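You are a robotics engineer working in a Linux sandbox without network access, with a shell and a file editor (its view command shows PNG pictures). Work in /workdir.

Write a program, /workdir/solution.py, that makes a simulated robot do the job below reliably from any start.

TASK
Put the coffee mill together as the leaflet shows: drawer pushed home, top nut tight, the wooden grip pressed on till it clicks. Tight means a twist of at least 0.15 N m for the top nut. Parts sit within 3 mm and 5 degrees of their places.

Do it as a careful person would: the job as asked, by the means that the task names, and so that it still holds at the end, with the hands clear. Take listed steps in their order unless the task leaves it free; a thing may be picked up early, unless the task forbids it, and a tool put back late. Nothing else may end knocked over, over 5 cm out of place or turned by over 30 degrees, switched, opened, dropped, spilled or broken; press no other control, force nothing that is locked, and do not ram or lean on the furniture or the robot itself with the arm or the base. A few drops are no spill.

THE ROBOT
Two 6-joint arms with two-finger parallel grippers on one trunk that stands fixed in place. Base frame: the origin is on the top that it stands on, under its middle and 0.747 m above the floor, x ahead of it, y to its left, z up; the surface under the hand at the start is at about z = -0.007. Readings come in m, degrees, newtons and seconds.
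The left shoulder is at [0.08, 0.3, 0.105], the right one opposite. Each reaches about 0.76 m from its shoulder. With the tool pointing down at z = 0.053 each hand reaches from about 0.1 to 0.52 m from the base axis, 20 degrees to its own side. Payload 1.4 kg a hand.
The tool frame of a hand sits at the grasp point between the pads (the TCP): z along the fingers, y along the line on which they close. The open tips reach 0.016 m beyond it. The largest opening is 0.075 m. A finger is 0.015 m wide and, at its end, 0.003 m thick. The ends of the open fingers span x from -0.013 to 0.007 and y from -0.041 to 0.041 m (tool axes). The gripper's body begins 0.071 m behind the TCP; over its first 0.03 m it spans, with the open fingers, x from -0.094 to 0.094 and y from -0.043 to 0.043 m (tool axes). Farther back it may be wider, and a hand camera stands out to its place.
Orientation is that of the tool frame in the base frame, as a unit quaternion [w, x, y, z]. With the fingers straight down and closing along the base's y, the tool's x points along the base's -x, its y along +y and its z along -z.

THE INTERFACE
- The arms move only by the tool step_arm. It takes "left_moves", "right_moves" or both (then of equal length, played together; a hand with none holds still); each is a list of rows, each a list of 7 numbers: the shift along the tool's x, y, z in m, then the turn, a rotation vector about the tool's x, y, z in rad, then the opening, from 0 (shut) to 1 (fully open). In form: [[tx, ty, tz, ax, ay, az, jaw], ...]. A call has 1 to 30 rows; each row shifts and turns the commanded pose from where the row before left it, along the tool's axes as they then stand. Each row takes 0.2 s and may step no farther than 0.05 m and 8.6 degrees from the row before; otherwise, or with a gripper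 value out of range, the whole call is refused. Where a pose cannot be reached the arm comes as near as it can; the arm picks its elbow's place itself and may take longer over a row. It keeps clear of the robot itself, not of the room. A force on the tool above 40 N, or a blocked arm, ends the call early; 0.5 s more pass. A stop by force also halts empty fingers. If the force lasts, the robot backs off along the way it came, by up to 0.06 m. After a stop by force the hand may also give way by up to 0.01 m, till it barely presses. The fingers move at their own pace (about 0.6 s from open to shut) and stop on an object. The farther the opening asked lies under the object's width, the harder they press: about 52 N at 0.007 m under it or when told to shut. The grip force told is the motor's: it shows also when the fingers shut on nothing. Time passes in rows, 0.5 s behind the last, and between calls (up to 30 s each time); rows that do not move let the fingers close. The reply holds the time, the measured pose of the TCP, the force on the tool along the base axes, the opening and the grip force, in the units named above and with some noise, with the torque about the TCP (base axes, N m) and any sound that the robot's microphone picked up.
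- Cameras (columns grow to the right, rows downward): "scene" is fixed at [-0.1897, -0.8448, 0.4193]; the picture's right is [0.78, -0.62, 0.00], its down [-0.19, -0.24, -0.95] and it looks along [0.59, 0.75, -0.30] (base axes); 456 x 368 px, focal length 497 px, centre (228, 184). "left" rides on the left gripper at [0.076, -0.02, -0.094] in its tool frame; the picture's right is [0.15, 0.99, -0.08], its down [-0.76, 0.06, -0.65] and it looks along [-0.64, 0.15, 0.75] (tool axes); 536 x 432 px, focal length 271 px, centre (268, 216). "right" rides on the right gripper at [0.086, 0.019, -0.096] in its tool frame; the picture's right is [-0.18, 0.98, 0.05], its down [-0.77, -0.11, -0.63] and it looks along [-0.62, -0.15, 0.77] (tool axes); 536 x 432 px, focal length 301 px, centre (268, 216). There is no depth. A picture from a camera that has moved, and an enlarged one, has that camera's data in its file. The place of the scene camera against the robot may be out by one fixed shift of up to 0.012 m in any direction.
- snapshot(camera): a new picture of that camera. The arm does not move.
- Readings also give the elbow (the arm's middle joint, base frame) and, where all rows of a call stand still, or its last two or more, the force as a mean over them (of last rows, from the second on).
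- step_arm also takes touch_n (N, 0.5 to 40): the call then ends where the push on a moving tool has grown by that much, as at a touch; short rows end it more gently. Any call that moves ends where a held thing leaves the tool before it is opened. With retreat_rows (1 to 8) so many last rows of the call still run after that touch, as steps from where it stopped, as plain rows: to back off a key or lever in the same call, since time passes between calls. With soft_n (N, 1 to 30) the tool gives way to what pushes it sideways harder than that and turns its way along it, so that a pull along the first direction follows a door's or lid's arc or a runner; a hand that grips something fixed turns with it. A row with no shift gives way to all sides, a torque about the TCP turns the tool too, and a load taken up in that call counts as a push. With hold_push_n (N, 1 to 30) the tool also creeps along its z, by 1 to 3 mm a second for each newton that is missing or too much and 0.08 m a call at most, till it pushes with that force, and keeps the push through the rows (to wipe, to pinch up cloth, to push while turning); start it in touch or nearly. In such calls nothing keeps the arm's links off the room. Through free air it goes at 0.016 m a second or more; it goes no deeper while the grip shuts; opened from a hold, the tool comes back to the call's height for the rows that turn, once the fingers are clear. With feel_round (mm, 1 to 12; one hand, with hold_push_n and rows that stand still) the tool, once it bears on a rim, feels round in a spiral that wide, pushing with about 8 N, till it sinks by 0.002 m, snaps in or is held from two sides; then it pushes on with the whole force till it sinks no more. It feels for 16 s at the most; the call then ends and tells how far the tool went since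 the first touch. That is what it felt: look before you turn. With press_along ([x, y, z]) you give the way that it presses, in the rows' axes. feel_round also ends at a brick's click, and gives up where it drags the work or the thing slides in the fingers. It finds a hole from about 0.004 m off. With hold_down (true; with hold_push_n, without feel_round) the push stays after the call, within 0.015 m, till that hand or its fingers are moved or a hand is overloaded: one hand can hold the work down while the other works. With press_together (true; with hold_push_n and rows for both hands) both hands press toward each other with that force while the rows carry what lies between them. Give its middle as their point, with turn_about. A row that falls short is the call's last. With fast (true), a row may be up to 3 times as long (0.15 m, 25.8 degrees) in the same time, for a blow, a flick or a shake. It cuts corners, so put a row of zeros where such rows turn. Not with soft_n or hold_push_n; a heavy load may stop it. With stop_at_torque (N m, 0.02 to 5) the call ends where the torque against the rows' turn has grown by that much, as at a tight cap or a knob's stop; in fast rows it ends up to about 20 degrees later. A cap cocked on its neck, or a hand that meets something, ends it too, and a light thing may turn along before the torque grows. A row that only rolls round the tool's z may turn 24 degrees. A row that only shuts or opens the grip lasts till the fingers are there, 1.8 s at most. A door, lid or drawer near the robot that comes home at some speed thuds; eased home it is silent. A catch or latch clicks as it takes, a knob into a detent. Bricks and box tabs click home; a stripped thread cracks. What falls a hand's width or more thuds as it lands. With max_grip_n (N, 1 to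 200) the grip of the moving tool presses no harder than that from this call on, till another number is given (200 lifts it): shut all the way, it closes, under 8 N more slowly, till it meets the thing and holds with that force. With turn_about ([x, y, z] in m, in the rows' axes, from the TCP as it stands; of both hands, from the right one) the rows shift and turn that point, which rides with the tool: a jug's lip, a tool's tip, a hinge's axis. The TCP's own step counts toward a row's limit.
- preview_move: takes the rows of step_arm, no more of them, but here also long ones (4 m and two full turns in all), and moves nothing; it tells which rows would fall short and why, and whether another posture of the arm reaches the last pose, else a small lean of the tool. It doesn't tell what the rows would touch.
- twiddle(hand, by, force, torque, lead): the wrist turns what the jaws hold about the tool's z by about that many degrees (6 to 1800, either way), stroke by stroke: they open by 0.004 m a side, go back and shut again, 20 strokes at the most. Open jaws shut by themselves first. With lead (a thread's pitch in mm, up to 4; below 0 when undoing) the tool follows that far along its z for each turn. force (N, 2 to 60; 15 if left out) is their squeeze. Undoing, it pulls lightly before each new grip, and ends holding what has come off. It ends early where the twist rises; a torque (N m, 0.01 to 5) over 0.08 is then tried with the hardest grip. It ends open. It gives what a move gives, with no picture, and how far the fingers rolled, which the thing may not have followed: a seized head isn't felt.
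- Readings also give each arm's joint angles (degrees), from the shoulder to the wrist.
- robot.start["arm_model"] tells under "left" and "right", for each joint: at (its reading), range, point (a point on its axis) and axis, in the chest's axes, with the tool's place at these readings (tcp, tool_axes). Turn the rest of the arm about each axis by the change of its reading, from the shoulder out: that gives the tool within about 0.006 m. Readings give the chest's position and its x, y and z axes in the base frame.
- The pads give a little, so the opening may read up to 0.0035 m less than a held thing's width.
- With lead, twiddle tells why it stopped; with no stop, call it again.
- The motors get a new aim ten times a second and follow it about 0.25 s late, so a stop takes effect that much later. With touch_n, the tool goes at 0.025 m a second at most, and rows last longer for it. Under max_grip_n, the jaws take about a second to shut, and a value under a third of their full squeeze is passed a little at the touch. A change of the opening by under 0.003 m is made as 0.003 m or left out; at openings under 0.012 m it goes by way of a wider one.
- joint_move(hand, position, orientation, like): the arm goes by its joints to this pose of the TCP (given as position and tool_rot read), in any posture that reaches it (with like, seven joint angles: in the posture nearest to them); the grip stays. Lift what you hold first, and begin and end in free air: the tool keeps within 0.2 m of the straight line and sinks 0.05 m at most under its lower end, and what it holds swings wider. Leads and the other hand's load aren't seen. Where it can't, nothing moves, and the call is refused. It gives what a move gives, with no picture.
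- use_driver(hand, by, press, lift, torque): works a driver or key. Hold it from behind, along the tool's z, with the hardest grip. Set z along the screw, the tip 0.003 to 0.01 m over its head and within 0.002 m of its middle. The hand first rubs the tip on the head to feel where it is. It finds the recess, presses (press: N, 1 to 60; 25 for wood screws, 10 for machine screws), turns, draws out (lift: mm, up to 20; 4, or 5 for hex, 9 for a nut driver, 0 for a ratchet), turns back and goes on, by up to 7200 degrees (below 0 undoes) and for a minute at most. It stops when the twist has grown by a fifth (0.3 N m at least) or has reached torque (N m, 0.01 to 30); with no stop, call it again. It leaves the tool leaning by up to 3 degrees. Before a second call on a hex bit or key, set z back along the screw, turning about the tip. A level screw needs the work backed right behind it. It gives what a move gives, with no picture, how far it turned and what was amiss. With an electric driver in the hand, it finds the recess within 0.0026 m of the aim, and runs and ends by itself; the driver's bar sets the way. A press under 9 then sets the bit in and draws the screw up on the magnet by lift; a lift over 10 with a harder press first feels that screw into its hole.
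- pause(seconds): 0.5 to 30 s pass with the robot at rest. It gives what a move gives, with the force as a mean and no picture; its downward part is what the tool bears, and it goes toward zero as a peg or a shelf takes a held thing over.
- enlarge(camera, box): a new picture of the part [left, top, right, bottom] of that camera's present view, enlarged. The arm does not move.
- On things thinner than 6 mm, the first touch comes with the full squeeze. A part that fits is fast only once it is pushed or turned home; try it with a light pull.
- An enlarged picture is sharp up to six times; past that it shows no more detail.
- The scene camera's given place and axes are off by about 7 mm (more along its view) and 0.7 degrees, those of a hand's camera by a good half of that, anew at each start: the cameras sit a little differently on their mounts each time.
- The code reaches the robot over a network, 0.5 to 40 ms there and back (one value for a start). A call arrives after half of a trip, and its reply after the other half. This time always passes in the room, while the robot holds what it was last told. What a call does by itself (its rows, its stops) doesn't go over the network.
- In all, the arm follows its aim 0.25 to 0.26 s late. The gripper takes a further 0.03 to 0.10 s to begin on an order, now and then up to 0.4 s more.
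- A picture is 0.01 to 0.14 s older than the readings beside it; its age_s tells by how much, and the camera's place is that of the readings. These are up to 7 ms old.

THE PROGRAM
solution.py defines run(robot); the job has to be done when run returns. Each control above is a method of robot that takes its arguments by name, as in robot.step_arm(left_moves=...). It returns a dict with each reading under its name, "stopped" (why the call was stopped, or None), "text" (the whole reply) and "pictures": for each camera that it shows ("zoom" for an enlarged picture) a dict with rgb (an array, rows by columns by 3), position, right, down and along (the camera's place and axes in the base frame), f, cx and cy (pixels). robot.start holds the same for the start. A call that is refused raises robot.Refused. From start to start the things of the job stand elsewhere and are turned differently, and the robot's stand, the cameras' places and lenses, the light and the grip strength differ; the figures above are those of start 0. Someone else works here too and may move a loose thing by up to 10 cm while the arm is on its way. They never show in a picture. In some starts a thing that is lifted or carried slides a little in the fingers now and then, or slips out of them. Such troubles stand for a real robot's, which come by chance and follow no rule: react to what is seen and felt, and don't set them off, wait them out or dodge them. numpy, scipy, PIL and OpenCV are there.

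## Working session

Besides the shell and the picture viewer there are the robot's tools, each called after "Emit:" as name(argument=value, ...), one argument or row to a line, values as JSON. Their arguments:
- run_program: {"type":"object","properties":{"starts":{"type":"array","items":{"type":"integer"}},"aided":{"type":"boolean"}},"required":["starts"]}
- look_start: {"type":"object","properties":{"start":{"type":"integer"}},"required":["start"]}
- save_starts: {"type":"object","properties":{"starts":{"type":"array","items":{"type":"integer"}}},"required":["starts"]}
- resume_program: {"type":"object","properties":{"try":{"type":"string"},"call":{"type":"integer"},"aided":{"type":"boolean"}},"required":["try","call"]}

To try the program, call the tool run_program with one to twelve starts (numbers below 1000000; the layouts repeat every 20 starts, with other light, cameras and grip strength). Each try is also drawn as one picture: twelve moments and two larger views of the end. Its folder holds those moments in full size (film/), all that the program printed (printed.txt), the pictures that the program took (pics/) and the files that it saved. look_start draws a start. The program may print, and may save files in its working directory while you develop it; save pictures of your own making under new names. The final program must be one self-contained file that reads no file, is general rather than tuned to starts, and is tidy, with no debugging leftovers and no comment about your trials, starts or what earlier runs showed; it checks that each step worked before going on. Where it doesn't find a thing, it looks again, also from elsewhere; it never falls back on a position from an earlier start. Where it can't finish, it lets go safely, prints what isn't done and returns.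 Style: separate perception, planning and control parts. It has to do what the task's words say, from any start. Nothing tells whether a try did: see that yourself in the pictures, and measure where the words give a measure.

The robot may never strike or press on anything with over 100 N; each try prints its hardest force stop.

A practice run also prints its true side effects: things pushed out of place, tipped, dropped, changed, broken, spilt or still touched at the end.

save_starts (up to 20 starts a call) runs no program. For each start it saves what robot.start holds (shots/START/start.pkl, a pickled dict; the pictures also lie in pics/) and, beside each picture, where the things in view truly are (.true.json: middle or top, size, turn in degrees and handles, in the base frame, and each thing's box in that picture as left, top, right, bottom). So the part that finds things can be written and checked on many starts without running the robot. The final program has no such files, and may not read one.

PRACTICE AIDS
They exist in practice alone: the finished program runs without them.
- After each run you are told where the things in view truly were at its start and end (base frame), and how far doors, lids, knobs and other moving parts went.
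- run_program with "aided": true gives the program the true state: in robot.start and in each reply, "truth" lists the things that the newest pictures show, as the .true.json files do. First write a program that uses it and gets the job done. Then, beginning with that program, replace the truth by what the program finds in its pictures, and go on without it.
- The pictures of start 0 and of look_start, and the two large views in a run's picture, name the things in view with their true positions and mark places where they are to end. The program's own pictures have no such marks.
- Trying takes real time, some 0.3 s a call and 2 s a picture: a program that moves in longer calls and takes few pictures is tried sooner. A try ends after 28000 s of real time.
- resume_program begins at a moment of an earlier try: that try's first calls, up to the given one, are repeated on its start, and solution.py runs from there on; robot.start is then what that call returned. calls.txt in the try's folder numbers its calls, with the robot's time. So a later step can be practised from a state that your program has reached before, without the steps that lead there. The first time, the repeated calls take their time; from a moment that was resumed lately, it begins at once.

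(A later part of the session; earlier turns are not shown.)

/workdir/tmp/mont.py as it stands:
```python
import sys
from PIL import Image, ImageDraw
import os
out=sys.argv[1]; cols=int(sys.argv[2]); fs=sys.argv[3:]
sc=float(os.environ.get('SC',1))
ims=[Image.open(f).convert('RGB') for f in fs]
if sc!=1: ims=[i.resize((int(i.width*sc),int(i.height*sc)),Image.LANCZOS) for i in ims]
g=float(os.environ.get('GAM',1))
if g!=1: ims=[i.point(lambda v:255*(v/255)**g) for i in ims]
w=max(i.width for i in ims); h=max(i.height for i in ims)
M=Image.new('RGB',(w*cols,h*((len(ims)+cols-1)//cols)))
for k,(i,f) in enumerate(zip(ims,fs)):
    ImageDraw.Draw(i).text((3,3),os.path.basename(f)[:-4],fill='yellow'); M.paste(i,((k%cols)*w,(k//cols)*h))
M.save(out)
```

```bash
cd /workdir && cat src/50_planning.py
```

```text
# ---------------------------------------------------------------------------
# Planning: clearance, routes and viewpoints
# ---------------------------------------------------------------------------

HAND_BALLS = np.array([(x, y, -70, 22) for x in (-84, -58, -32, -6) for y in (-45, -15, 15, 45)]
                      + [(-44, 0, z, 37) for z in (-110, -145, -180)] + [(-82, 0, -100, 26), (10, 0, -118, 14),
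                                                                         (45, 0, -113, 16)]) * MM
TRUNK_BALLS = np.array([(-0.12 * z, 0, z, 0.058) for z in np.arange(0, 0.7, 0.05)])
FOOT_BALLS = np.array([(0, 0, 0, 0.065), *((0, y, -0.075, 0.065) for y in (-0.06, 0, 0.06))])  # from an arm's shoulder
ELBOW_UP = np.array([-180, -45, 30, -180, -180, -180]) * DEG  # beyond these angles an arm may flip into another posture
FAR = 0.06  # clearances beyond this count as this


def joint_room(q):
    """How far the joints stay from their limits; negative or NaN where they can't get there."""
    return np.minimum(q - JOINT_MIN, JOINT_MAX - q).min(-1)


def arm_balls(arm, q):
    """Balls (centre and radius) that cover an arm, but for its fingers."""
    joints = apply(arm.calibration.base, arm_points(q))
    shares = [(0, s) for s in (0.4, 0.6, 0.8)] + [(1, s) for s in np.linspace(0, 1, 6)] + [(2, 0.6)]
    links = np.stack([joints[..., k, :] * (1 - s) + joints[..., k + 1, :] * s for k, s in shares], -2)
    wrist_motor = joints[..., 3:, :] - 0.065 * (turn(2, q[..., 0]) @ turn(1, q[..., 1:4].sum(-1)))[..., None, :3, 0]
    camera = apply(arm.calibration.mount, [0, 0, -13 * MM])
    hand = apply(arm.pose_at(q), np.vstack([HAND_BALLS[:, :3], camera]))
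    return as_balls(np.concatenate([links, wrist_motor, hand], -2),
                    np.r_[np.full(len(shares), 0.05), 0.048, HAND_BALLS[:, 3], 0.023])


def as_balls(points, radii=0.0):
    return np.concatenate([points, np.broadcast_to(radii, points.shape[:-1])[..., None]], -1)


def finger_balls(arm, q, gap):
    return as_balls(apply(arm.pose_at(q), finger_points(gap)))


def cover(arm, q, gap):
    """Balls that cover a whole arm."""
    return np.concatenate([arm_balls(arm, q), finger_balls(arm, q, gap)[..., ::3, :] + [0, 0, 0, 3 * MM]], -2)


def apart(balls, others):
    """For each row of balls, the least distance to any of the other balls."""
    others = np.reshape(others, (-1, 4))
    gaps = (cdist(balls[..., :3].reshape(-1, 3), others[:, :3]) - others[:, 3]).min(1)
    return (gaps.reshape(balls.shape[:-1]) - balls[..., 3]).min(-1)


def nearest(bodies, balls):
    """For each row of balls, the least distance to any of the bodies."""
    points, radii = balls[..., :3], balls[..., 3]
    out = np.full(points.shape[:-1], FAR)
    for body in bodies:
        corners = body.corners()
        beyond = np.maximum(corners.min(0) - points, points - corners.max(0)).max(-1)
        near = beyond - radii < np.minimum(out.min(-1, keepdims=True), FAR / 2)
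        if near.any():
            out[near] = np.minimum(out[near], body.distance(points[near]) - radii[near])
    return out.min(-1)


def shortfall(value, least, enough):
    """A cost that is 0 where there is enough of something, 1 at the least that will do and infinite below it."""
    return np.where(value >= least, np.maximum(enough - value, 0) / (enough - least), np.inf)


def posture_cost(arm, q):
    """What it costs for joints to be near their limits, or for the arm to reach far; worst of the first axis."""
    reach = norm(tool_pose(q)[..., :2, 3], axis=-1).max(0)
    room = np.minimum(joint_room(q), joint_room(q - arm.calibration.errors[:6]) + 1 * DEG).min(0)
    return 1.8 * shortfall(room, 4 * DEG, 16 * DEG) + np.fmax(reach - 0.42, 0) / 0.08


def air_cost(arm, tools):
    """The posture cost of tool poses in mid-air, which is infinite where the arm might flip or swing round."""
    q = arm.joints_at(tools)
    steady = (q > ELBOW_UP).all(-1) & (norm(arm_points(q)[..., 3, :2], axis=-1) > 0.08)
    return np.where(steady.all(0), posture_cost(arm, q), np.inf)


def levelled(q, verticals):
    """The postures with the tool turned on the spot till given directions (tool axes) point up, where it can."""
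    tools = tool_pose(q)
    axes = np.cross(unit(verticals), tools[:, 2, :3])
    angles = np.arctan2(norm(axes, axis=1), (unit(verticals) * tools[:, 2, :3]).sum(1))
    tools[:, :3, :3] @= Rotation.from_rotvec(unit(axes) * angles[:, None]).as_matrix()
    level = joints_for(tools)
    return np.where(np.isfinite(level).all(1, keepdims=True), level, q)


def forced_sway(starts, ends):
    """How far the joints' limits make a load tip halfway between two postures."""
    verticals = tool_pose(starts)[:, 2, :3] + tool_pose(ends)[:, 2, :3]
    return np.maximum(5 * DEG - joint_room(levelled((starts + ends) / 2, verticals)), 0)


def cheapest(options):
    return min(options, key=lambda option: option.cost, default=None)


def distance_from_site(sites, points):
    """How far some points are from the ground that the mill, its drawer and the hand behind that need."""
    local = apply(inverse(sites), points) / MM
    lane = np.where(local[..., 2] > 14, 155, 100)
    beyond = [np.abs(local[..., :2]) - 64,
              np.stack([np.abs(local[..., 0]) - 35, np.abs(local[..., 1] + lane) - lane], -1)]
    return norm(np.maximum(beyond, 0), axis=-1).min((0, 2)) * MM


@contextlib.contextmanager
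def supposing(thing, attribute, value):
    """Plans as if something were otherwise."""
    real = getattr(thing, attribute)
    setattr(thing, attribute, value)
    try:
        yield
    finally:
        setattr(thing, attribute, real)


class Planner:
    """Finds postures and routes that keep an arm clear of everything."""

    def __init__(self, scene, arms):
        self.scene, self.arms = scene, list(arms)
        self.random = np.random.default_rng(1)
        self.whim = 0.0  # how much chance goes into the choices, so that one that keeps failing isn't repeated
        postures = self.random.uniform(np.array([-110, -45, 30, 10, -75, -110]) * DEG,
                                       np.array([110, 60, 140, 82, 75, 110]) * DEG, (150000, 6))
        tools = tool_pose(postures)
        height, reach = tools[:, 2, 3], norm(tools[:, :2, 3], axis=1)
        sound = (tools[:, 2, 2] < -0.2) & (np.abs(height - 0.12) < 0.18) & (reach > 0.16)
        self.postures, self.tools = postures[sound], tools[sound]

    def other(self, arm):
        return next(other for other in self.arms if other is not arm)

    def clearance(self, arm, q, gap=None, load=None, part=None):
        """Least distance of the arm from all else, for each posture; `load` is a body posed in the tool frame.

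        With `part`, the hand is about to take or place that part: the fingers may then come close to things,
        the load may touch what it goes on, and the other arm is taken to make way.
        """
        if gap is None:
            gap = arm.opening if arm.load is None else arm.gap
        solid, tips = arm_balls(arm, q), finger_balls(arm, q, gap)
        bodies = [body for body in self.scene.parts.values() if body not in (arm.load, part)]
        slack = 0 if part is None else 3 * MM
        out = np.minimum(nearest(bodies + [part] * (load is None and slack > 0), solid), nearest(bodies, tips) + slack)
        if load is not None:
            carried = as_balls(apply(arm.pose_at(q), load.skin()))
            passed = [body for body in bodies if not slack or body not in self.scene.stack]
            out = np.minimum(out, nearest(passed, carried))
            tips = np.concatenate([tips, carried], -2)
        balls = np.concatenate([solid, tips], -2)
        room = self.scene.room.distance(balls[..., :3]) + slack * min(self.whim, 2)
        above_table = balls[..., 2] + 3 * slack * (balls[..., 3] == 0)
        other = self.other(arm)
        robot = [TRUNK_BALLS, FOOT_BALLS + [*arm.shoulder, 0], FOOT_BALLS + [*other.shoulder, 0.02]]
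        if part is None:
            robot.append(cover(other, other.q, other.gap))
        moving = np.concatenate([solid[:, 3:], tips[:, ::3]], -2)
        folded = norm(moving[:, 8:, None, :3] - solid[:, None, :3, :3], axis=-1) - moving[:, 8:, 3:] - solid[0, 0, 3]
        return np.min([out, (np.minimum(room, above_table) - balls[..., 3]).min(1), apart(moving, np.vstack(robot)),
                       folded.min((1, 2))], axis=0)

    def route(self, arm, goal, margin=18 * MM):
        """Joint waypoints to a posture that keep a load level. Near its ends a route may be as tight as they are."""
        load = None if arm.load is None else arm.load.at(arm.hold)
        ends = np.array([arm.q, goal])
        if not joint_room(goal) > 0:
            raise Trouble(f"a pose is out of the {arm.side} arm's reach")
        tight = self.clearance(arm, ends, load=load) - 1.5 * MM
        weights = np.array([1, 1, 1, 0.6, 0.5, 0.3])
        verticals = unit(np.linspace(*tool_pose(ends)[:, 2, :3], 120))

        def free(a, b):
            q = np.linspace(a, b, 2 + int(norm((b - a) * weights) / (2 * DEG)))
            need = np.minimum(margin, (tight + 0.06 * norm((q[:, None] - ends) * weights, axis=-1)).min(1))
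            return all(np.all(self.clearance(arm, q[k::4], load=load) >= need[k::4])
                       for k in (0, 2, 1, 3) if k < len(q))

        def sway(q):
            return np.arccos((tool_pose(q)[..., 2, :3] @ verticals[::7].T).max(-1).clip(-1, 1)) * (load is not None)

        if sway(ends.mean(0)) < 8 * DEG and free(*ends):
            return [goal]
        raised = arm.joints_at(lifted(arm.pose_at(ends)[:, None], np.array([0.04, 0.09, 0.15]))).reshape(-1, 6)
        nodes = np.vstack([ends, raised[np.isfinite(raised).all(1)], *arm.trail[:-1]])
        known, lowest = {}, np.maximum(np.minimum(ends.min(0), ELBOW_UP), JOINT_MIN + 5 * DEG)
        for scatter, most_sway in zip((0.15, 0.3, 0.5, 0.8), np.array([12, 17, 28, 180]) * DEG):
            fresh = (ends[0] + np.linspace(-0.1, 1.1, len(verticals))[:, None] * (ends[1] - ends[0])
                     + self.random.normal([0, -0.5, -0.3, 0, 0, 0], size=(len(verticals), 6)) * scatter)
            nodes = np.vstack([nodes, fresh if load is None or most_sway > 1 else levelled(fresh, verticals)])
            nodes[2:] = np.clip(nodes[2:], lowest, JOINT_MAX - 5 * DEG)
            sways = np.maximum(sway((nodes + nodes[:, None]) / 2), np.maximum.outer(sway(nodes), sway(nodes)))
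            costs = (cdist(nodes * weights, nodes * weights) + 0.05 + 8 * sways ** 2) * (sways < most_sway)
            shut = self.clearance(arm, nodes, load=load) < np.r_[-1, -1, np.full(len(nodes) - 2, margin)]
            costs[shut] = costs[:, shut] = 0
            for _ in range(120):
                for (i, j), is_free in known.items():
                    costs[i, j] = costs[j, i] = costs[i, j] * is_free
                before = dijkstra(costs, indices=1, return_predecessors=True)[1]
                if before[0] < 0:
                    break
                chain = [0]
                while chain[-1] != 1:
                    chain.append(before[chain[-1]])
                for pair in itertools.pairwise(chain):
                    if pair not in known:
                        known[pair] = free(*nodes[list(pair)])
                if all(known[pair] for pair in itertools.pairwise(chain)):
                    return list(nodes[chain[1:]])
        raise Trouble(f"no free way for the {arm.side} arm")

    def viewpoint(self, arm, points, distance, elevation, merit=None, blockers=(), keep_off=None, floor=0.06):
        """A free posture from which the hand's camera sees the points.

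        `merit` rates the directions from the points to the camera; the arm stays away from the balls `keep_off`
        and above the height `floor`.
        """
        cameras = arm.calibration.base @ self.tools @ arm.calibration.mount
        middle = np.mean(points, axis=0)
        local, offset = apply(inverse(cameras), middle), cameras[:, :3, 3] - middle
        across, down = (local[:, :2] / np.maximum(local[:, 2:], 1e-6)).T
        score = (-((norm(offset, axis=1) - distance) / 0.08) ** 2
                 - ((np.arcsin(unit(offset)[:, 2]) - elevation) / (18 * DEG)) ** 2
                 - 0.3 * norm(self.postures - arm.q, axis=1) + (merit(unit(offset)) if merit else 0))
        score -= 40 * (np.maximum(np.abs(across) - 0.5, 0) + np.maximum(np.abs(down + 0.25) - 0.2, 0)).clip(max=1)
        score += self.random.uniform(0, 2 * self.whim, len(score))
        best, best_score = None, -np.inf
        for batch in np.argsort(-score)[:6000].reshape(-1, 20):
            if score[batch[0]] < best_score:
                break
            balls = cover(arm, self.postures[batch], 0)
            good = (balls[..., 2] - balls[..., 3])[:, 3:].min(1) > floor
            if keep_off is not None:
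                good &= apart(balls, keep_off) > 0.04
            if good.any():
                good &= self.clearance(arm, self.postures[batch], 0) > 22 * MM
            for k in batch[good]:
                score[k] -= 12 * np.mean(np.any([body.hides(points, cameras[k, :3, 3]) for body in blockers], axis=0))
                if score[k] > best_score:
                    best, best_score = k, score[k]
        if best is None:
            raise Trouble(f"no place for the {arm.side} camera to look from")
        dbg("viewpoint", best_score, level=2)  #DBG
        return self.postures[best]

    def effort(self, arm, paths, gap, part, least=4 * MM):
        """What each of some tool paths to a part costs an arm."""
        q = arm.joints_at(paths.swapaxes(0, 1))
        costs = posture_cost(arm, q) + self.random.uniform(0, self.whim, len(paths))
        live = np.isfinite(costs)
        if live.any():
            space = np.min([self.clearance(arm, some[live], gap, part=part) for some in q], axis=0)
            costs[live] += 2.2 * shortfall(space, least, 3 * least + 3 * MM)
        return costs

    def reach(self, paths, grasps, part):
        """Of some tool paths to a part, one for each grasp, the best as a transfer of the bare tool, or None."""
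        totals = {arm: grasps.costs + self.effort(arm, paths, grasps.width, part) for arm in self.arms}
        return cheapest(Transfer(arm, grasps.tools[total.argmin()], grasps.width, paths[total.argmin()], total.min())
                        for arm, total in totals.items() if np.isfinite(total.min()))

    def taking(self, arm, body, grasps, least=1.5 * MM):
        tools = body.pose @ grasps.tools
        return self.effort(arm, way_to(tools, hover(body, tools)), opening_for(grasps.width), body, least)

    def transfer(self, body, grasps, ways, way_costs=0.0):
        """The best arm, grasp and way, or None. A way lists the part's poses from free air to its place."""
        found, weight = [], WEIGHTS.get(self.scene.name_of(body), 0)
        for arm in [arm for arm in self.arms if arm.load is body] or self.arms:
            if arm.load is body:
                grasps = Grasps(inverse(arm.hold)[None], np.zeros(1), grasps.width)
            puts = arm.joints_at(ways.swapaxes(0, 1)[:, :, None] @ grasps.tools)
            costs = grasps.costs + np.reshape(way_costs, (-1, 1)) + posture_cost(arm, puts)
            if arm.load is not body:
                live = np.isfinite(costs).any(0)
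                costs[:, live] += self.taking(arm, body, replace(grasps, tools=grasps.tools[live]))
                way, grasp = np.nonzero(np.isfinite(costs))
                takes = arm.joints_at(lifted(body.pose @ grasps.tools, 30 * MM))
                if len(way):
                    costs[way, grasp] += (1 + weight) * forced_sway(takes[grasp], puts[0, way, grasp]) / (40 * DEG)
            order = np.argsort(costs, axis=None)[:min(200, np.isfinite(costs).sum())]
            for way, grasp in zip(*np.unravel_index(order, costs.shape)):
                load = body.at(inverse(grasps.tools[grasp]))
                if self.clearance(arm, puts[:, way, grasp], grasps.width + 8 * MM, load, body).min() > 3 * MM:
                    found.append(Transfer(arm, grasps.tools[grasp], grasps.width, ways[way], costs[way, grasp]))
                    break
        return cheapest(found)

    def fitting(self, name):
        """The transfer that brings a part to its place on the mill, or None."""
        body = self.scene.parts[name]
        return self.transfer(body, grasps_for(name, body), ways_for(name, self.scene.parts))

    def picks(self, name):
        """The best few ways to pick up an overturned part, or the way in which a hand already holds it so."""
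        body = self.scene.parts[name]
        for arm in self.arms:
            if arm.load is body:
                return [Transfer(arm, inverse(arm.hold), arm.gap, None, 0)] * int(lean(arm.hold) < 110 * DEG)
        found = []
        for arm, grasps in itertools.product(self.arms, overturned_grasps(name, body) * overturned(name, body)):
            costs = grasps.costs + self.taking(arm, body, grasps)
            found += [Transfer(arm, grasps.tools[k], grasps.width, None, costs[k])
                      for k in peaks(1 / (1 + costs), grasps.tools[:, :3, 0], 0.4, 5, 0)]
        return found

    def handover(self, name):
        """How one hand holds an overturned part out, and the other one takes it by its top; or None."""
        body, found = self.scene.parts[name], []
        tops = grasps_for(name, body)
        ways_in = way_to(tops.tools, 35 * MM * UP)
        poses = shift(self.random.uniform([0.18, -0.25, 0.12], [0.42, 0.25, 0.4], (20000, 3)))
        poses[:, :3, :3] = Rotation.from_quat(self.random.normal(size=(len(poses), 4))).as_matrix()
        for pick in self.picks(name):
            giver, taker = pick.arm, self.other(pick.arm)
            way_out = way_to(pick.grasp, -40 * MM * pick.grasp[:3, 2])
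            costs = pick.cost + air_cost(giver, poses @ way_out[:, None])
            best = np.argsort(costs)[:60000 // len(ways_in)]
            best = best[np.isfinite(costs[best])]
            taking = air_cost(taker, poses[best, None] @ ways_in.swapaxes(0, 1)[:, None])
            costs = costs[best, None] + tops.costs + taking
            order = np.argsort(costs, axis=None)[:min(80, np.isfinite(costs).sum())]
            for k, top in zip(*np.unravel_index(order, costs.shape)):
                pose = poses[best[k]]
                if costs[k, top] < getattr(cheapest(found), "cost", np.inf):
                    give = replace(pick, stations=pose @ way_out @ inverse(pick.grasp))
                    option = Handover(give, ways_in[top], tops.width, costs[k, top])
                    option.cost += self.crowding(body, option)
                    found += [option] * int(np.isfinite(option.cost))
        return cheapest(found)

    def crowding(self, body, handover):
        """What it costs that the arms come near to each other, and to other things, in a handover."""
        give, taker = handover.give, self.other(handover.give.arm)
        gaps = opening_for(give.width), opening_for(handover.width)
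        giving = give.arm.joints_at(give.stations @ give.grasp)
        taking = taker.joints_at(give.stations[-1] @ handover.way)
        between_arms = apart(cover(taker, taking, gaps[1]), cover(give.arm, giving, gaps[0])).min()
        space = min(self.clearance(give.arm, giving, gaps[0], part=body).min(),
                    self.clearance(taker, taking, gaps[1], part=body).min(),
                    nearest(self.scene.others(self.scene.name_of(body)), as_balls(body.at(give.stations).skin())).min())
        return shortfall(between_arms, 12 * MM, 30 * MM) + shortfall(space, 20 * MM, 30 * MM)

    def push(self):
        """The fingertips' way behind the drawer's knob, from well clear of it to just beyond home."""
        options, parts = pushers(), self.scene.parts
        out, up = drawer_out(parts["mill"], parts["drawer"].pose), misplacement("drawer", parts)[1] / MM
        paths = drawer_pose(parts["mill"], [out + 24, out + 8, -6], [8, up, 0]) @ options.tools[:, None]
        return self.reach(paths, options, parts["drawer"])

    def clamp(self):
        options, parts = clamps(self.scene.parts["crank"]), self.scene.parts
        paths = parts["crank"].pose @ options.tools[:, None] @ lifted(np.eye(4), np.array([-40 * MM, 0]))
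        return self.reach(paths, options, parts["grip"])

    def nut_turns(self):
        """The ways in which a hand can turn the nut."""
        nut = self.scene.parts["nut"]
        for arm, side, pitch in itertools.product(self.arms, np.array([0, -15, 15]) * DEG, np.array([30, 36]) * DEG):
            yaw = heading(arm.shoulder - nut.middle()) + side
            way = lifted(nut_tools(nut, yaw, pitch), np.array([28 * MM, 0]))
            q = arm.joints_at(np.concatenate([way, nut_tools(nut, yaw + STROKE, pitch)]))
            cost = posture_cost(arm, q) + (abs(side) + 3 * pitch - 90 * DEG) / (60 * DEG)
            if np.isfinite(cost) and self.clearance(arm, q, opening_for(24 * MM), part=nut).min() >= 5 * MM:
                yield NutWork(arm, way, yaw, pitch, cost)

    def nut_work(self):
        """How to turn the nut and hold the crank back, so that the crank's end stays where it is easy to reach."""
        mill, crank, nut = (self.scene.parts[name] for name in ("mill", "crank", "nut"))
        found = []
        for work in self.nut_turns():
            arm, helper = work.arm, self.other(work.arm)
            swept = cover(arm, arm.joints_at(np.concatenate([work.way, work.tools(nut, STROKE)])), opening_for(24 * MM))
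            for azimuth in heading(helper.shoulder - nut.middle()) + np.arange(-45, 46, 10) * DEG:
                post = post_tools(mill, azimuth)
                q, from_crank = helper.joints_at(post), abs(wrap(azimuth - heading(crank.pose[:3, 0])))
                cost = work.cost + posture_cost(helper, q) + shortfall(from_crank, 17 * DEG, 25 * DEG)
                if np.isfinite(cost):
                    cost += (2 * shortfall(apart(cover(helper, q, 0), swept).min(), 8 * MM, 30 * MM)
                             + shortfall(self.clearance(helper, q, 0, part=crank).min(), 6 * MM, 20 * MM))
                if np.isfinite(cost):
                    found.append(replace(work, cost=cost, post=post, azimuth=azimuth))
        return cheapest(found)

    def site(self, fixed):
        """Where the mill should stand, and the names of the parts in the way there; `fixed` ones have to stay."""
        mill = self.scene.parts["mill"]
        grid = np.meshgrid(np.arange(0.255, 0.42, 0.015), np.arange(-0.12, 0.13, 0.015), 0, ALL_ROUND)
        sites = np.concatenate([[mill.pose], (shift(np.stack(grid[:3], -1)) @ turn(2, grid[3])).reshape(-1, 4, 4)])
        reach = np.max([norm(sites[:, :2, 3] - arm.shoulder[:2], axis=1) for arm in self.arms], axis=0)
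        costs = np.maximum(reach - 0.39, 0) / 0.025 + norm(sites[:, :2, 3] - mill.pose[:2, 3], axis=1) / 0.3
        costs[1:] += 1.6 + np.abs(wrap(heading(sites[1:, :3, 0]) - heading(mill.pose[:3, 0]))) / np.pi
        costs += shortfall(self.scene.room.distance(apply(sites, mill.shape.skin)).min(1), 18 * MM, 50 * MM)
        live = np.isfinite(costs)
        with supposing(self.scene, "parts", {}):
            mills, nowhere = mill.at(sites[live, None]), mill.at(shift(-UP))
            costs[live] += np.min([sum(self.effort(arm, lane_tools(mills, up), 0, nowhere, least)
                                       for up, least in ((0, 5 * MM), (45, 14 * MM))) for arm in self.arms], axis=0)
        off_table = [*self.scene.stack, *(arm.load for arm in self.arms)]
        crowding = {name: 1.2 * np.minimum(shortfall(distance_from_site(sites, body.skin()), 16 * MM, 45 * MM), 1)
                    for name, body in self.scene.parts.items() if body not in off_table}
        costs += sum(some * (1 + 9 * (name in fixed) * some ** 4) for name, some in crowding.items())
        best = np.inf, None, []
        for k in np.argsort(costs)[:40]:
            if costs[k] < best[0] - 0.3:
                names = [name for name in crowding if self.hinders(name, mill.at(sites[k]))]
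                names.sort(key=lambda name: name == "drawer")
                total = costs[k] + sum(20 if name in fixed else 1.2 - crowding[name][k] for name in names)
                best = min(best, (total, sites[k], names), key=lambda option: option[0])
        if best[1] is None:
            raise Trouble("no place where the mill could be worked on")
        dbg("site", best[1][:3, 3] / MM, heading(best[1][:3, 0]) / DEG, "cost", best[0], costs[0], best[2])  #DBG
        return best[1:]

    def hinders(self, name, mill):
        """Whether a part would be in the way of a mill and its drawer, or too near it to be taken."""
        body, hopper = self.scene.parts[name], self.scene.parts["hopper"]
        space = distance_from_site(mill.pose[None], body.skin())[0]
        if space < 16 * MM or space > 0.1 or name == "holder":
            return space < 16 * MM
        tower = {"mill": mill}
        if name not in ("drawer", "shaft", "ring", "hopper"):
            tower["hopper"] = hopper.at(stacked(mill, [SEATED["hopper"] + 10])[0, 0])
        with supposing(self.scene, "parts", tower):
            return min(self.taking(arm, body, grasps_for(name, body), 5 * MM).min() for arm in self.arms) > 2.2

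    def mill_move(self, site):
        """The transfer that brings the mill to its site, turned as nearly right as one grasp allows."""
        mill = self.scene.parts["mill"]
        ways = lifted((site @ turn(2, ALL_ROUND))[:, None], np.array([25 * MM, 0]))
        return self.transfer(mill, grasps_for("mill", mill), ways, 2 * np.abs(wrap(ALL_ROUND)) + 2 * (ALL_ROUND > 0))

    def aside(self, name, site):
        """The transfer that sets a part down clear of the mill's site, where it is easy to take.

        What has tipped over is stood up if one grasp will do; what is upside down is first tipped onto its side.
        If nothing else can be done, a part is set down as it lies, or as it hangs in a hand.
        """
        body = self.scene.parts[name]
        tip = min(RESTS[name], key=lambda tip: abs(tip * DEG - lean(body.pose)))
        on_side = 0 if name in PASSED else 85 if name == "hopper" else 110
        move = self.setting_down(name, site, np.unique([min(tip, on_side), RESTS[name][0]]) * DEG)
        if move is None and (overturned(name, body) or any(arm.load is body for arm in self.arms)):
            move = self.setting_down(name, site, np.array([lean(body.pose)]))
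        return move

    def setting_down(self, name, site, tips):
        body = self.scene.parts[name]
        axes = apply(turn(2, heading(body.pose[:3, 2])) @ turn(1, tips), UP)
        models = [body.at(aligned(body.pose, axis)) for axis in axes]
        rests = np.array([shift(-model.middle() * [1, 1, 0]) @ settled(model) for model in models])
        radius = max(norm(body.at(rest).skin()[:, :2], axis=1).max() for rest in rests)
        spots = ground_cells(np.array([[0.1, -0.6], [0.5, 0.61]]), 0.02).reshape(-1, 3)
        others = np.vstack([other.skin() for other in self.scene.parts.values() if other is not body])
        space = np.min([cdist(spots[:, :2], others[:, :2]).min(1), self.scene.room.bare(spots),
                        distance_from_site(shift(-spots) @ site, [[0, 0, 0]])], axis=0) - radius
        reach = np.min([norm(spots[:, :2] - arm.shoulder[:2], axis=1) for arm in self.arms], axis=0)
        costs = (2 * shortfall(space, 12 * MM, 60 * MM) + ((reach - 0.3) / 0.09) ** 2
                 + norm(spots[:, :2] - body.middle()[:2], axis=1) / 0.3)
        found = []
        for _ in range(10):
            k = costs.argmin()
            if costs[k] >= min([move.cost - 1 for move in found], default=np.inf):
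                break
            poses = shift(spots[k]) @ turn(2, ALL_ROUND[::2]) @ rests[:, None]
            ways = lifted(poses.reshape(-1, 1, 4, 4), np.array([30 * MM, 0]))
            way_costs = costs[k] + np.concatenate([self.follow_up(name, some, site) for some in poses])
            found += filter(None, (self.transfer(body, grasps, ways, way_costs + 0.7 * min(rank, 1))
                                   for rank, grasps in enumerate([grasps_for(name, body), *spare_grasps(name, body)])))
            costs[norm(spots - spots[k], axis=1) < 0.07] = np.inf
        return cheapest(found)

    def follow_up(self, name, poses, site):
        """What it will cost to fit a part from each of some poses all round, if need be after turning it once more."""
        parts, arms, costs = self.scene.parts, [copy.copy(arm) for arm in self.arms], []
        for arm in arms:
            arm.load = None
        with supposing(parts["mill"], "pose", site), supposing(self, "arms", arms):
            for pose in poses[:1] if name in ROUND and lean(poses[0]) < 5 * DEG else poses:
                with supposing(parts[name], "pose", pose):
                    costs.append(getattr(self.fitting(name), "cost", 12))
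        turns = np.abs(wrap(ALL_ROUND[::2] - ALL_ROUND[::2, None]))
        return (costs + 3 * (turns > 0) + turns).min(1)
```

```bash
cd /workdir && R=runs/085_start203/pics; SC=0.6 python3 tmp/mont.py tmp/m.png 4 $R/{794,795,799,800,804,805,826,827,831,832,931,932,952,953,956,957}_zoom.png
```

```text
(no output)
```

View /workdir/tmp/m.png

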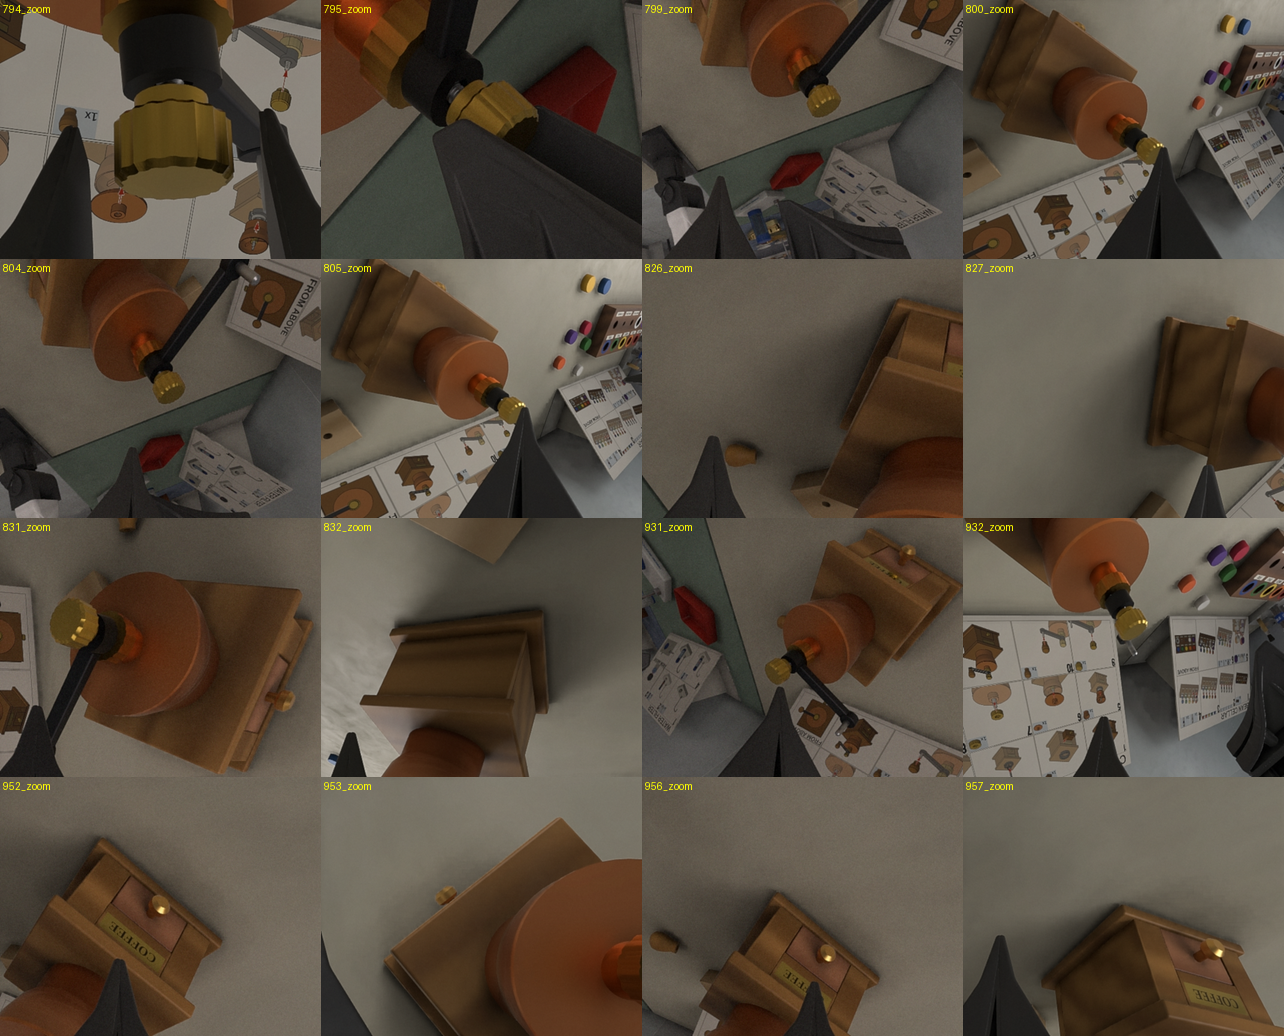

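```bash
cd /workdir; grep -n "def look" -A32 src/60_control.py; grep -n "class Arm" -A40 src/60_control.py; cat src/32_fit.py
```

```text
299:    def look(self, arm, points=None):
300-        """A picture from a hand's camera; with points, an enlarged one of just those."""
301-        if points is None:
302-            return self.view(arm, self.robot.snapshot(camera=arm.side)["pictures"][arm.side])
303-        whole = self.view(arm)
304-        pixels = np.clip(whole.project(points)[0], 0, whole.size)
305-        half = whole.size * np.clip((np.ptp(pixels, axis=0) / whole.size).max() * 1.1 + 0.06, 1 / 6, 1) / 2
306-        middle = np.clip((pixels.min(0) + pixels.max(0)) / 2, half, whole.size - half)
307-        box = np.r_[middle - half, middle + half].round().astype(int).tolist()
308-        return self.view(arm, self.robot.enlarge(camera=arm.side, box=box)["pictures"]["zoom"])
53:class Arm:
54-    """What the program knows of one arm: where it is and what it was last told."""
55-
56-    def __init__(self, side, start):
57-        self.side = side
58-        mount = inverse(read_pose(side, start)) @ told_camera_pose(start["pictures"][side])
59-        self.calibration = Calibration(side, STAND @ ARM_BASES[side], mount)
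60-        self.read = self.aim = read_joints(side, start)
61-        self.rounding = np.eye(4)  # from the aim to the pose that the rows add up to
62-        self.anchored = False  # whether the aim is exactly known
63-        self.play = np.zeros(6)  # on which side of its backlash each joint rests
64-        self.sense = np.zeros(6)  # on which side of its dead band each aim lies
65-        self.friction = np.ones(6)  # this arm's dead bands against the usual ones
66-        self.boost = np.full((2, 6), 0.6 * DEG)  # what a pulse needs beyond the dead band, down and up
67-        self.weight, self.force = 0.0, np.zeros(3)  # what the tool has to carry, and to push with
68-        self.gap = self.opening = start[f"{side}_grip_width"]
69-        self.load, self.hold = None, np.eye(4)  # the held body and its pose in the tool frame
70-        self.girth = 0.0  # the fingers' gap when they took it
71-        self.way = []  # the tool poses by which it has come in from free air
72-        self.trail = []  # the postures by which it last travelled
73-
74-    @property
75-    def q(self):
76-        return self.calibration.joints(self.read, self.play)
77-
78-    @property
79-    def tool(self):
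80-        return self.pose_at(self.q)
81-
82-    @property
83-    def shoulder(self):
84-        return self.calibration.base[:3, 3]
85-
86-    @property
87-    def jaw(self):
88-        return float(np.clip(self.opening / FULL_GAP, 0, 1))
89-
90-    def pose_at(self, q):
91-        return self.calibration.base @ tool_pose(q)
92-
93-    def joints_at(self, pose):
# ---------------------------------------------------------------------------
# Perception: fitting shape models to the edges in pictures
# ---------------------------------------------------------------------------

def spread(across, up, tip, yaw):
    """Standard deviations of a pose, from mm and degrees."""
    return np.array([across * MM, across * MM, up * MM, tip * DEG, tip * DEG, yaw * DEG])


def sample(image, pixels):
    """The image's values at (rows, columns, 2) pixel positions; zero outside it."""
    return cv2.remap(image, pixels.astype(np.float32), None, cv2.INTER_LINEAR)


def gradients(view):
    """The picture's gradient tensor (xx, xy, yy) over brightness and colour, in units of its grain."""
    if "gradients" not in view.cache:
        red, green, blue = np.log(view.rgb.astype(np.float32) + 25).transpose(2, 0, 1)
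        tensor = 0
        for channel, blur, floor in (((red + green + blue) / 3, 0.8, 0.0045), (red - blue, 1.1, 0.003),
                                     (green - (red + blue) / 2, 1.1, 0.002)):
            smooth = cv2.GaussianBlur(channel, (0, 0), blur)
            dx, dy = (cv2.Scharr(smooth, cv2.CV_32F, k, 1 - k, scale=1 / 32) for k in (1, 0))
            grain = max(1.3 * float(np.percentile(np.hypot(dx, dy)[::3, ::3], 30)), floor)
            tensor = tensor + np.dstack([dx * dx, dx * dy, dy * dy]) / grain ** 2
        view.cache["gradients"] = tensor
    return view.cache["gradients"]


def edge_strength(view, pixels, normals):
    """How clearly the picture changes across, and not along, an edge."""
    xx, xy, yy = sample(gradients(view), pixels).transpose(2, 0, 1)
    nx, ny = normals.T[:, :, None].astype(np.float32)
    across = np.maximum(xx * nx * nx + 2 * xy * nx * ny + yy * ny * ny, 0)
    return np.maximum(np.sqrt(across) - 1.5 * np.sqrt(np.maximum(xx + yy - across, 0)) - 1, 0)


@dataclass
class Outline:
    """The visible edge samples of one body in one picture."""
    rows: np.ndarray
    points: np.ndarray
    pixels: np.ndarray
    normals: np.ndarray
    slopes: np.ndarray  # pixels along the normal per metre that the point moves
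    weights: np.ndarray


def outline(body, view, blockers=(), limit=400):
    edges = body.shape.edges
    sight = apply(inverse(body.pose), view.pose[:3, 3]) / body.scale - edges[:, :3]
    first, second = (np.einsum("ij,ij->i", edges[:, k:k + 3], sight) > 0 for k in (6, 9))
    rows = np.flatnonzero((first != second) | (first & second & (edges[:, 12] > 0)))
    edges, rim = edges[rows], (first != second)[rows]
    outward = unit(edges[:, 6:9] + edges[:, 9:12])
    sideways = unit(np.cross(edges[:, 3:6], sight[rows]))
    outward[rim] = (sideways * np.sign((sideways * outward).sum(1, keepdims=True)))[rim]
    points = apply(body.pose, (edges[:, :3] + edges[:, 13:] * outward) * body.scale)
    pixels, depth = view.project(points)
    keep = np.flatnonzero(view.contains(pixels, 3) & (depth > 0.02))
    keep = keep[::1 + len(keep) // (2 * limit)]
    for blocker in (body, *(b for b in blockers if b is not body)):
        probes = points[keep] + 0.3 * MM * outward[keep] @ body.pose[:3, :3].T
        keep = keep[~blocker.hides(probes, view.pose[:3, 3])]
    points, pixels = points[keep], pixels[keep]
    ahead, _ = view.project(points + 1e-4 * edges[keep, 3:6] @ body.pose[:3, :3].T)
    normals = unit(ahead - pixels)[:, ::-1] * [1, -1]
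    local = np.c_[normals * view.f, -((pixels - view.centre) * normals).sum(1)] / depth[keep, None]
    weights = np.where(rim, 1.0, np.where(edges[:, 13] > 0, 0.15, 0.7))[keep]
    return Outline(rows[keep], points, pixels, normals, local @ view.pose[:3, :3].T, weights)


@dataclass(eq=False)
class Freedom:
    """Bodies or views that may move together, about a pivot, within a spread (base axes)."""
    members: list
    spread: np.ndarray
    pivot: np.ndarray = None

    def __post_init__(self):
        self.pivot = np.array(self.members[0].pose[:3, 3] if self.pivot is None else self.pivot)

    def move(self, twist):
        motion = about(self.pivot, from_twist(twist))
        self.pivot = self.pivot + twist[:3]
        for member in self.members:
            member.pose = motion @ member.pose


def camera_freedoms(views):
    return [Freedom([view], spread(1.2, 1.2, 0.2, 0.2)) for view in views]


class Fit:
    """Moves bodies and cameras within their freedoms till the models' edges lie on the pictures'."""

    def __init__(self, bodies, views, freedoms, blockers=(), scale_spread=0.0):
        self.bodies, self.views, self.freedoms = bodies, views, freedoms
        self.blockers = [blocker for blocker in blockers if blocker not in bodies]
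        self.spread = np.concatenate([f.spread for f in freedoms] + [[scale_spread]])
        self.state = np.zeros(len(self.spread))  # in units of the spread
        self.random = np.random.default_rng(0)

    def poses(self):
        return [(member, member.pose) for freedom in self.freedoms for member in freedom.members]

    def run(self, search=True):
        if search:
            self.measure(None)
            self.move(self.search())
        for tolerances in ((4, 3, 2, 2), (1.5, 1, 1, 1)):
            self.measure(3 * tolerances[0])
            self.move(self.settle(tolerances))
        return self

    def measure(self, reach):
        """Reads the edge strength along each sample's normal, and how each freedom moves the sample."""
        self.outlines, slopes = [], []
        for view in self.views:
            for body in self.bodies:
                line = outline(body, view, self.bodies + self.blockers + view.gripper() + view.others)
                columns = [np.c_[line.slopes, np.cross(line.points - f.pivot, line.slopes)]
                           * ((body in f.members) - (view in f.members)) for f in self.freedoms]
                growth = (line.slopes * (line.points - body.pose[:3, 3])).sum(1, keepdims=True)
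                if len(line.points):
                    self.outlines.append((body, view, line))
                    slopes.append(np.hstack(columns + [growth]) * self.spread)
        if not slopes:
            raise Trouble("the thing looked for isn't in view")
        self.slopes = np.vstack(slopes)
        self.weights = np.concatenate([line.weights for _, _, line in self.outlines])
        per_metre = np.concatenate([norm(line.slopes, axis=1) for _, _, line in self.outlines])
        self.blur = np.hypot(0.6, 0.17 * MM * per_metre)  # pixels by which a right match may be off
        wanted = 2.7 * np.percentile(norm(self.slopes, axis=1), 90) if reach is None else reach * self.blur.max()
        self.reach = int(np.clip(wanted, 4, 110))
        steps = np.arange(-self.reach, self.reach + 1)[:, None]
        self.strength = np.vstack([edge_strength(view, line.pixels[:, None] + steps * line.normals[:, None],
                                                 line.normals) for _, view, line in self.outlines])

    def search(self):
        """A particle search over all freedoms, from coarse to fine."""
        pick = np.sort(self.random.permutation(len(self.slopes))[:450])
        slopes, strength = self.slopes[pick].astype(np.float32), self.strength[pick]
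        merit = strength / (strength + 3) * self.weights[pick, None].astype(np.float32)
        blur = self.blur[pick]
        values, axes = np.linalg.eigh((slopes / blur[:, None]).T @ (slopes / blur[:, None]) / len(pick))
        particles = self.random.normal(size=(900, len(self.state))) * self.random.uniform(0.2, 1.3, (900, 1))
        start = (np.arange(len(pick)) * merit.shape[1]).astype(np.int32)
        for width in np.geomspace(max(0.45 * np.sqrt(values.sum()), 1.5), 1.2, 9):
            field_ = np.zeros_like(merit)
            sizes = np.round(width * blur).astype(int)
            for size in np.unique(sizes):
                wide = ndimage.maximum_filter1d(merit[sizes == size], size + 1, axis=1)
                field_[sizes == size] = ndimage.uniform_filter1d(wide, 2 * size + 1, axis=1)
            field_[:, [0, -1]] = field_.mean(1, keepdims=True)
            at = np.clip(particles.astype(np.float32) @ slopes.T + (self.reach + 0.5), 0, 2 * self.reach)
            score = 160 * field_.ravel()[at.astype(np.int32) + start].mean(1) - 0.5 * (particles ** 2).sum(1)
            best = particles[np.argsort(-score)[:40]]
            jitter = np.minimum(0.35, 0.45 * width / np.sqrt(np.maximum(values, 1e-9)))
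            noise = self.random.normal(size=(560, len(jitter))) * self.random.uniform(0.2, 1, (560, 1)) * jitter
            particles = np.vstack([best, best[(40 * self.random.random(560) ** 2).astype(int)] + noise @ axes.T])
            particles -= particles @ axes[:, values < 1e-3] @ axes[:, values < 1e-3].T
        return best[0]

    def settle(self, tolerances):
        """Robust least squares on the nearest clear edge of each sample."""
        left, here, right = self.strength[:, :-2], self.strength[:, 1:-1], self.strength[:, 2:]
        merit = np.where((here > left) & (here >= right), here / (here + 3), 0)
        offsets = np.arange(1 - self.reach, self.reach) + np.clip(
            0.5 * (right - left) / np.maximum(2 * here - left - right, 1e-6), -0.5, 0.5)
        rows, step = np.arange(len(merit)), np.zeros(len(self.state))
        for tolerance in tolerances:
            miss = (offsets - (self.slopes @ step)[:, None]) / (tolerance * self.blur[:, None])
            likely = merit / (1 + 0.5 * miss ** 2) ** 2
            best = likely.argmax(1)
            weight = 0.5 * self.weights * likely[rows, best] / (tolerance * self.blur) ** 2
            step = np.linalg.solve(self.slopes.T * weight @ self.slopes + np.eye(len(step)),
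                                   self.slopes.T @ (weight * offsets[rows, best]) - self.state)
        self.misses = offsets[rows, best] - self.slopes @ step
        self.hits = np.minimum(2 * merit[rows, best], 1) * (np.abs(self.misses) < 1.6 * self.blur)
        return step

    def move(self, step):
        self.state += step
        change = step * self.spread
        for k, freedom in enumerate(self.freedoms):
            freedom.move(change[6 * k:6 * k + 6])
        for body in self.bodies:
            body.scale *= 1 + change[-1]

    def tally(self, body=None, where=None):
        """How many of a body's edge samples are confirmed, and how many are in view; `where` picks by x, y, z (mm)."""
        chosen = np.concatenate([np.full(len(line.rows), body in (None, owner))
                                 & (where is None or where(*(owner.shape.edges[line.rows, :3] / MM).T))
                                 for owner, _, line in self.outlines])
        return (self.hits * self.weights)[chosen].sum(), self.weights[chosen].sum()

    def support(self, body=None, where=None):
        """The share of a body's visible edges that the pictures confirm."""
        confirmed, visible = self.tally(body, where)
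        return confirmed / (visible + 4)


def restore(poses):
    for thing, pose in poses:
        thing.pose = pose


def best_fit(bodies, views, freedoms, blockers, least, yaws=(), where=None, drops=(0,)):
    """Fits ever more loosely till the bodies are well confirmed; None, with nothing moved, if the first one never is.

    It is the first freedom that is loosened and, for several bodies, the second. With `yaws`, the first is also
    tried turned by each of them, and the edges picked by `where` decide; with `drops`, it is tried so much lower.
    """
    best, best_score, best_poses = None, -np.inf, []
    for slacks in [(1, 1), (2.5, 1), (6, 1)] + [(1, 5)] * (len(bodies) > 1):
        turns = yaws if len(yaws) and max(slacks) < 5 else [0]
        for yaw, drop in itertools.product(turns, drops if 1 < slacks[0] < 5 else [0]):
            own = [replace(freedom, spread=freedom.spread * slack)
                   for freedom, slack in zip(freedoms, itertools.chain(slacks, itertools.repeat(1)))]
            fit = Fit(bodies, views, own, blockers)
            own[0].move(np.r_[0, 0, -drop, yaw * bodies[0].pose[:3, 2]])
            fit.run()
            score = fit.support() + fit.support(bodies[0]) + 2 * fit.support(bodies[0], where) - 0.03 * max(slacks)
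            if score > best_score:
                best, best_score, best_poses = fit, score, fit.poses()
            restore(fit.before)
        if best.support(bodies[0]) > least + 0.2 and best.support() > 0.5:
            break
    dbg_fit(best)  #DBG
    if best.support(bodies[0]) < least:
        return None
    restore(best_poses)
    return best
```

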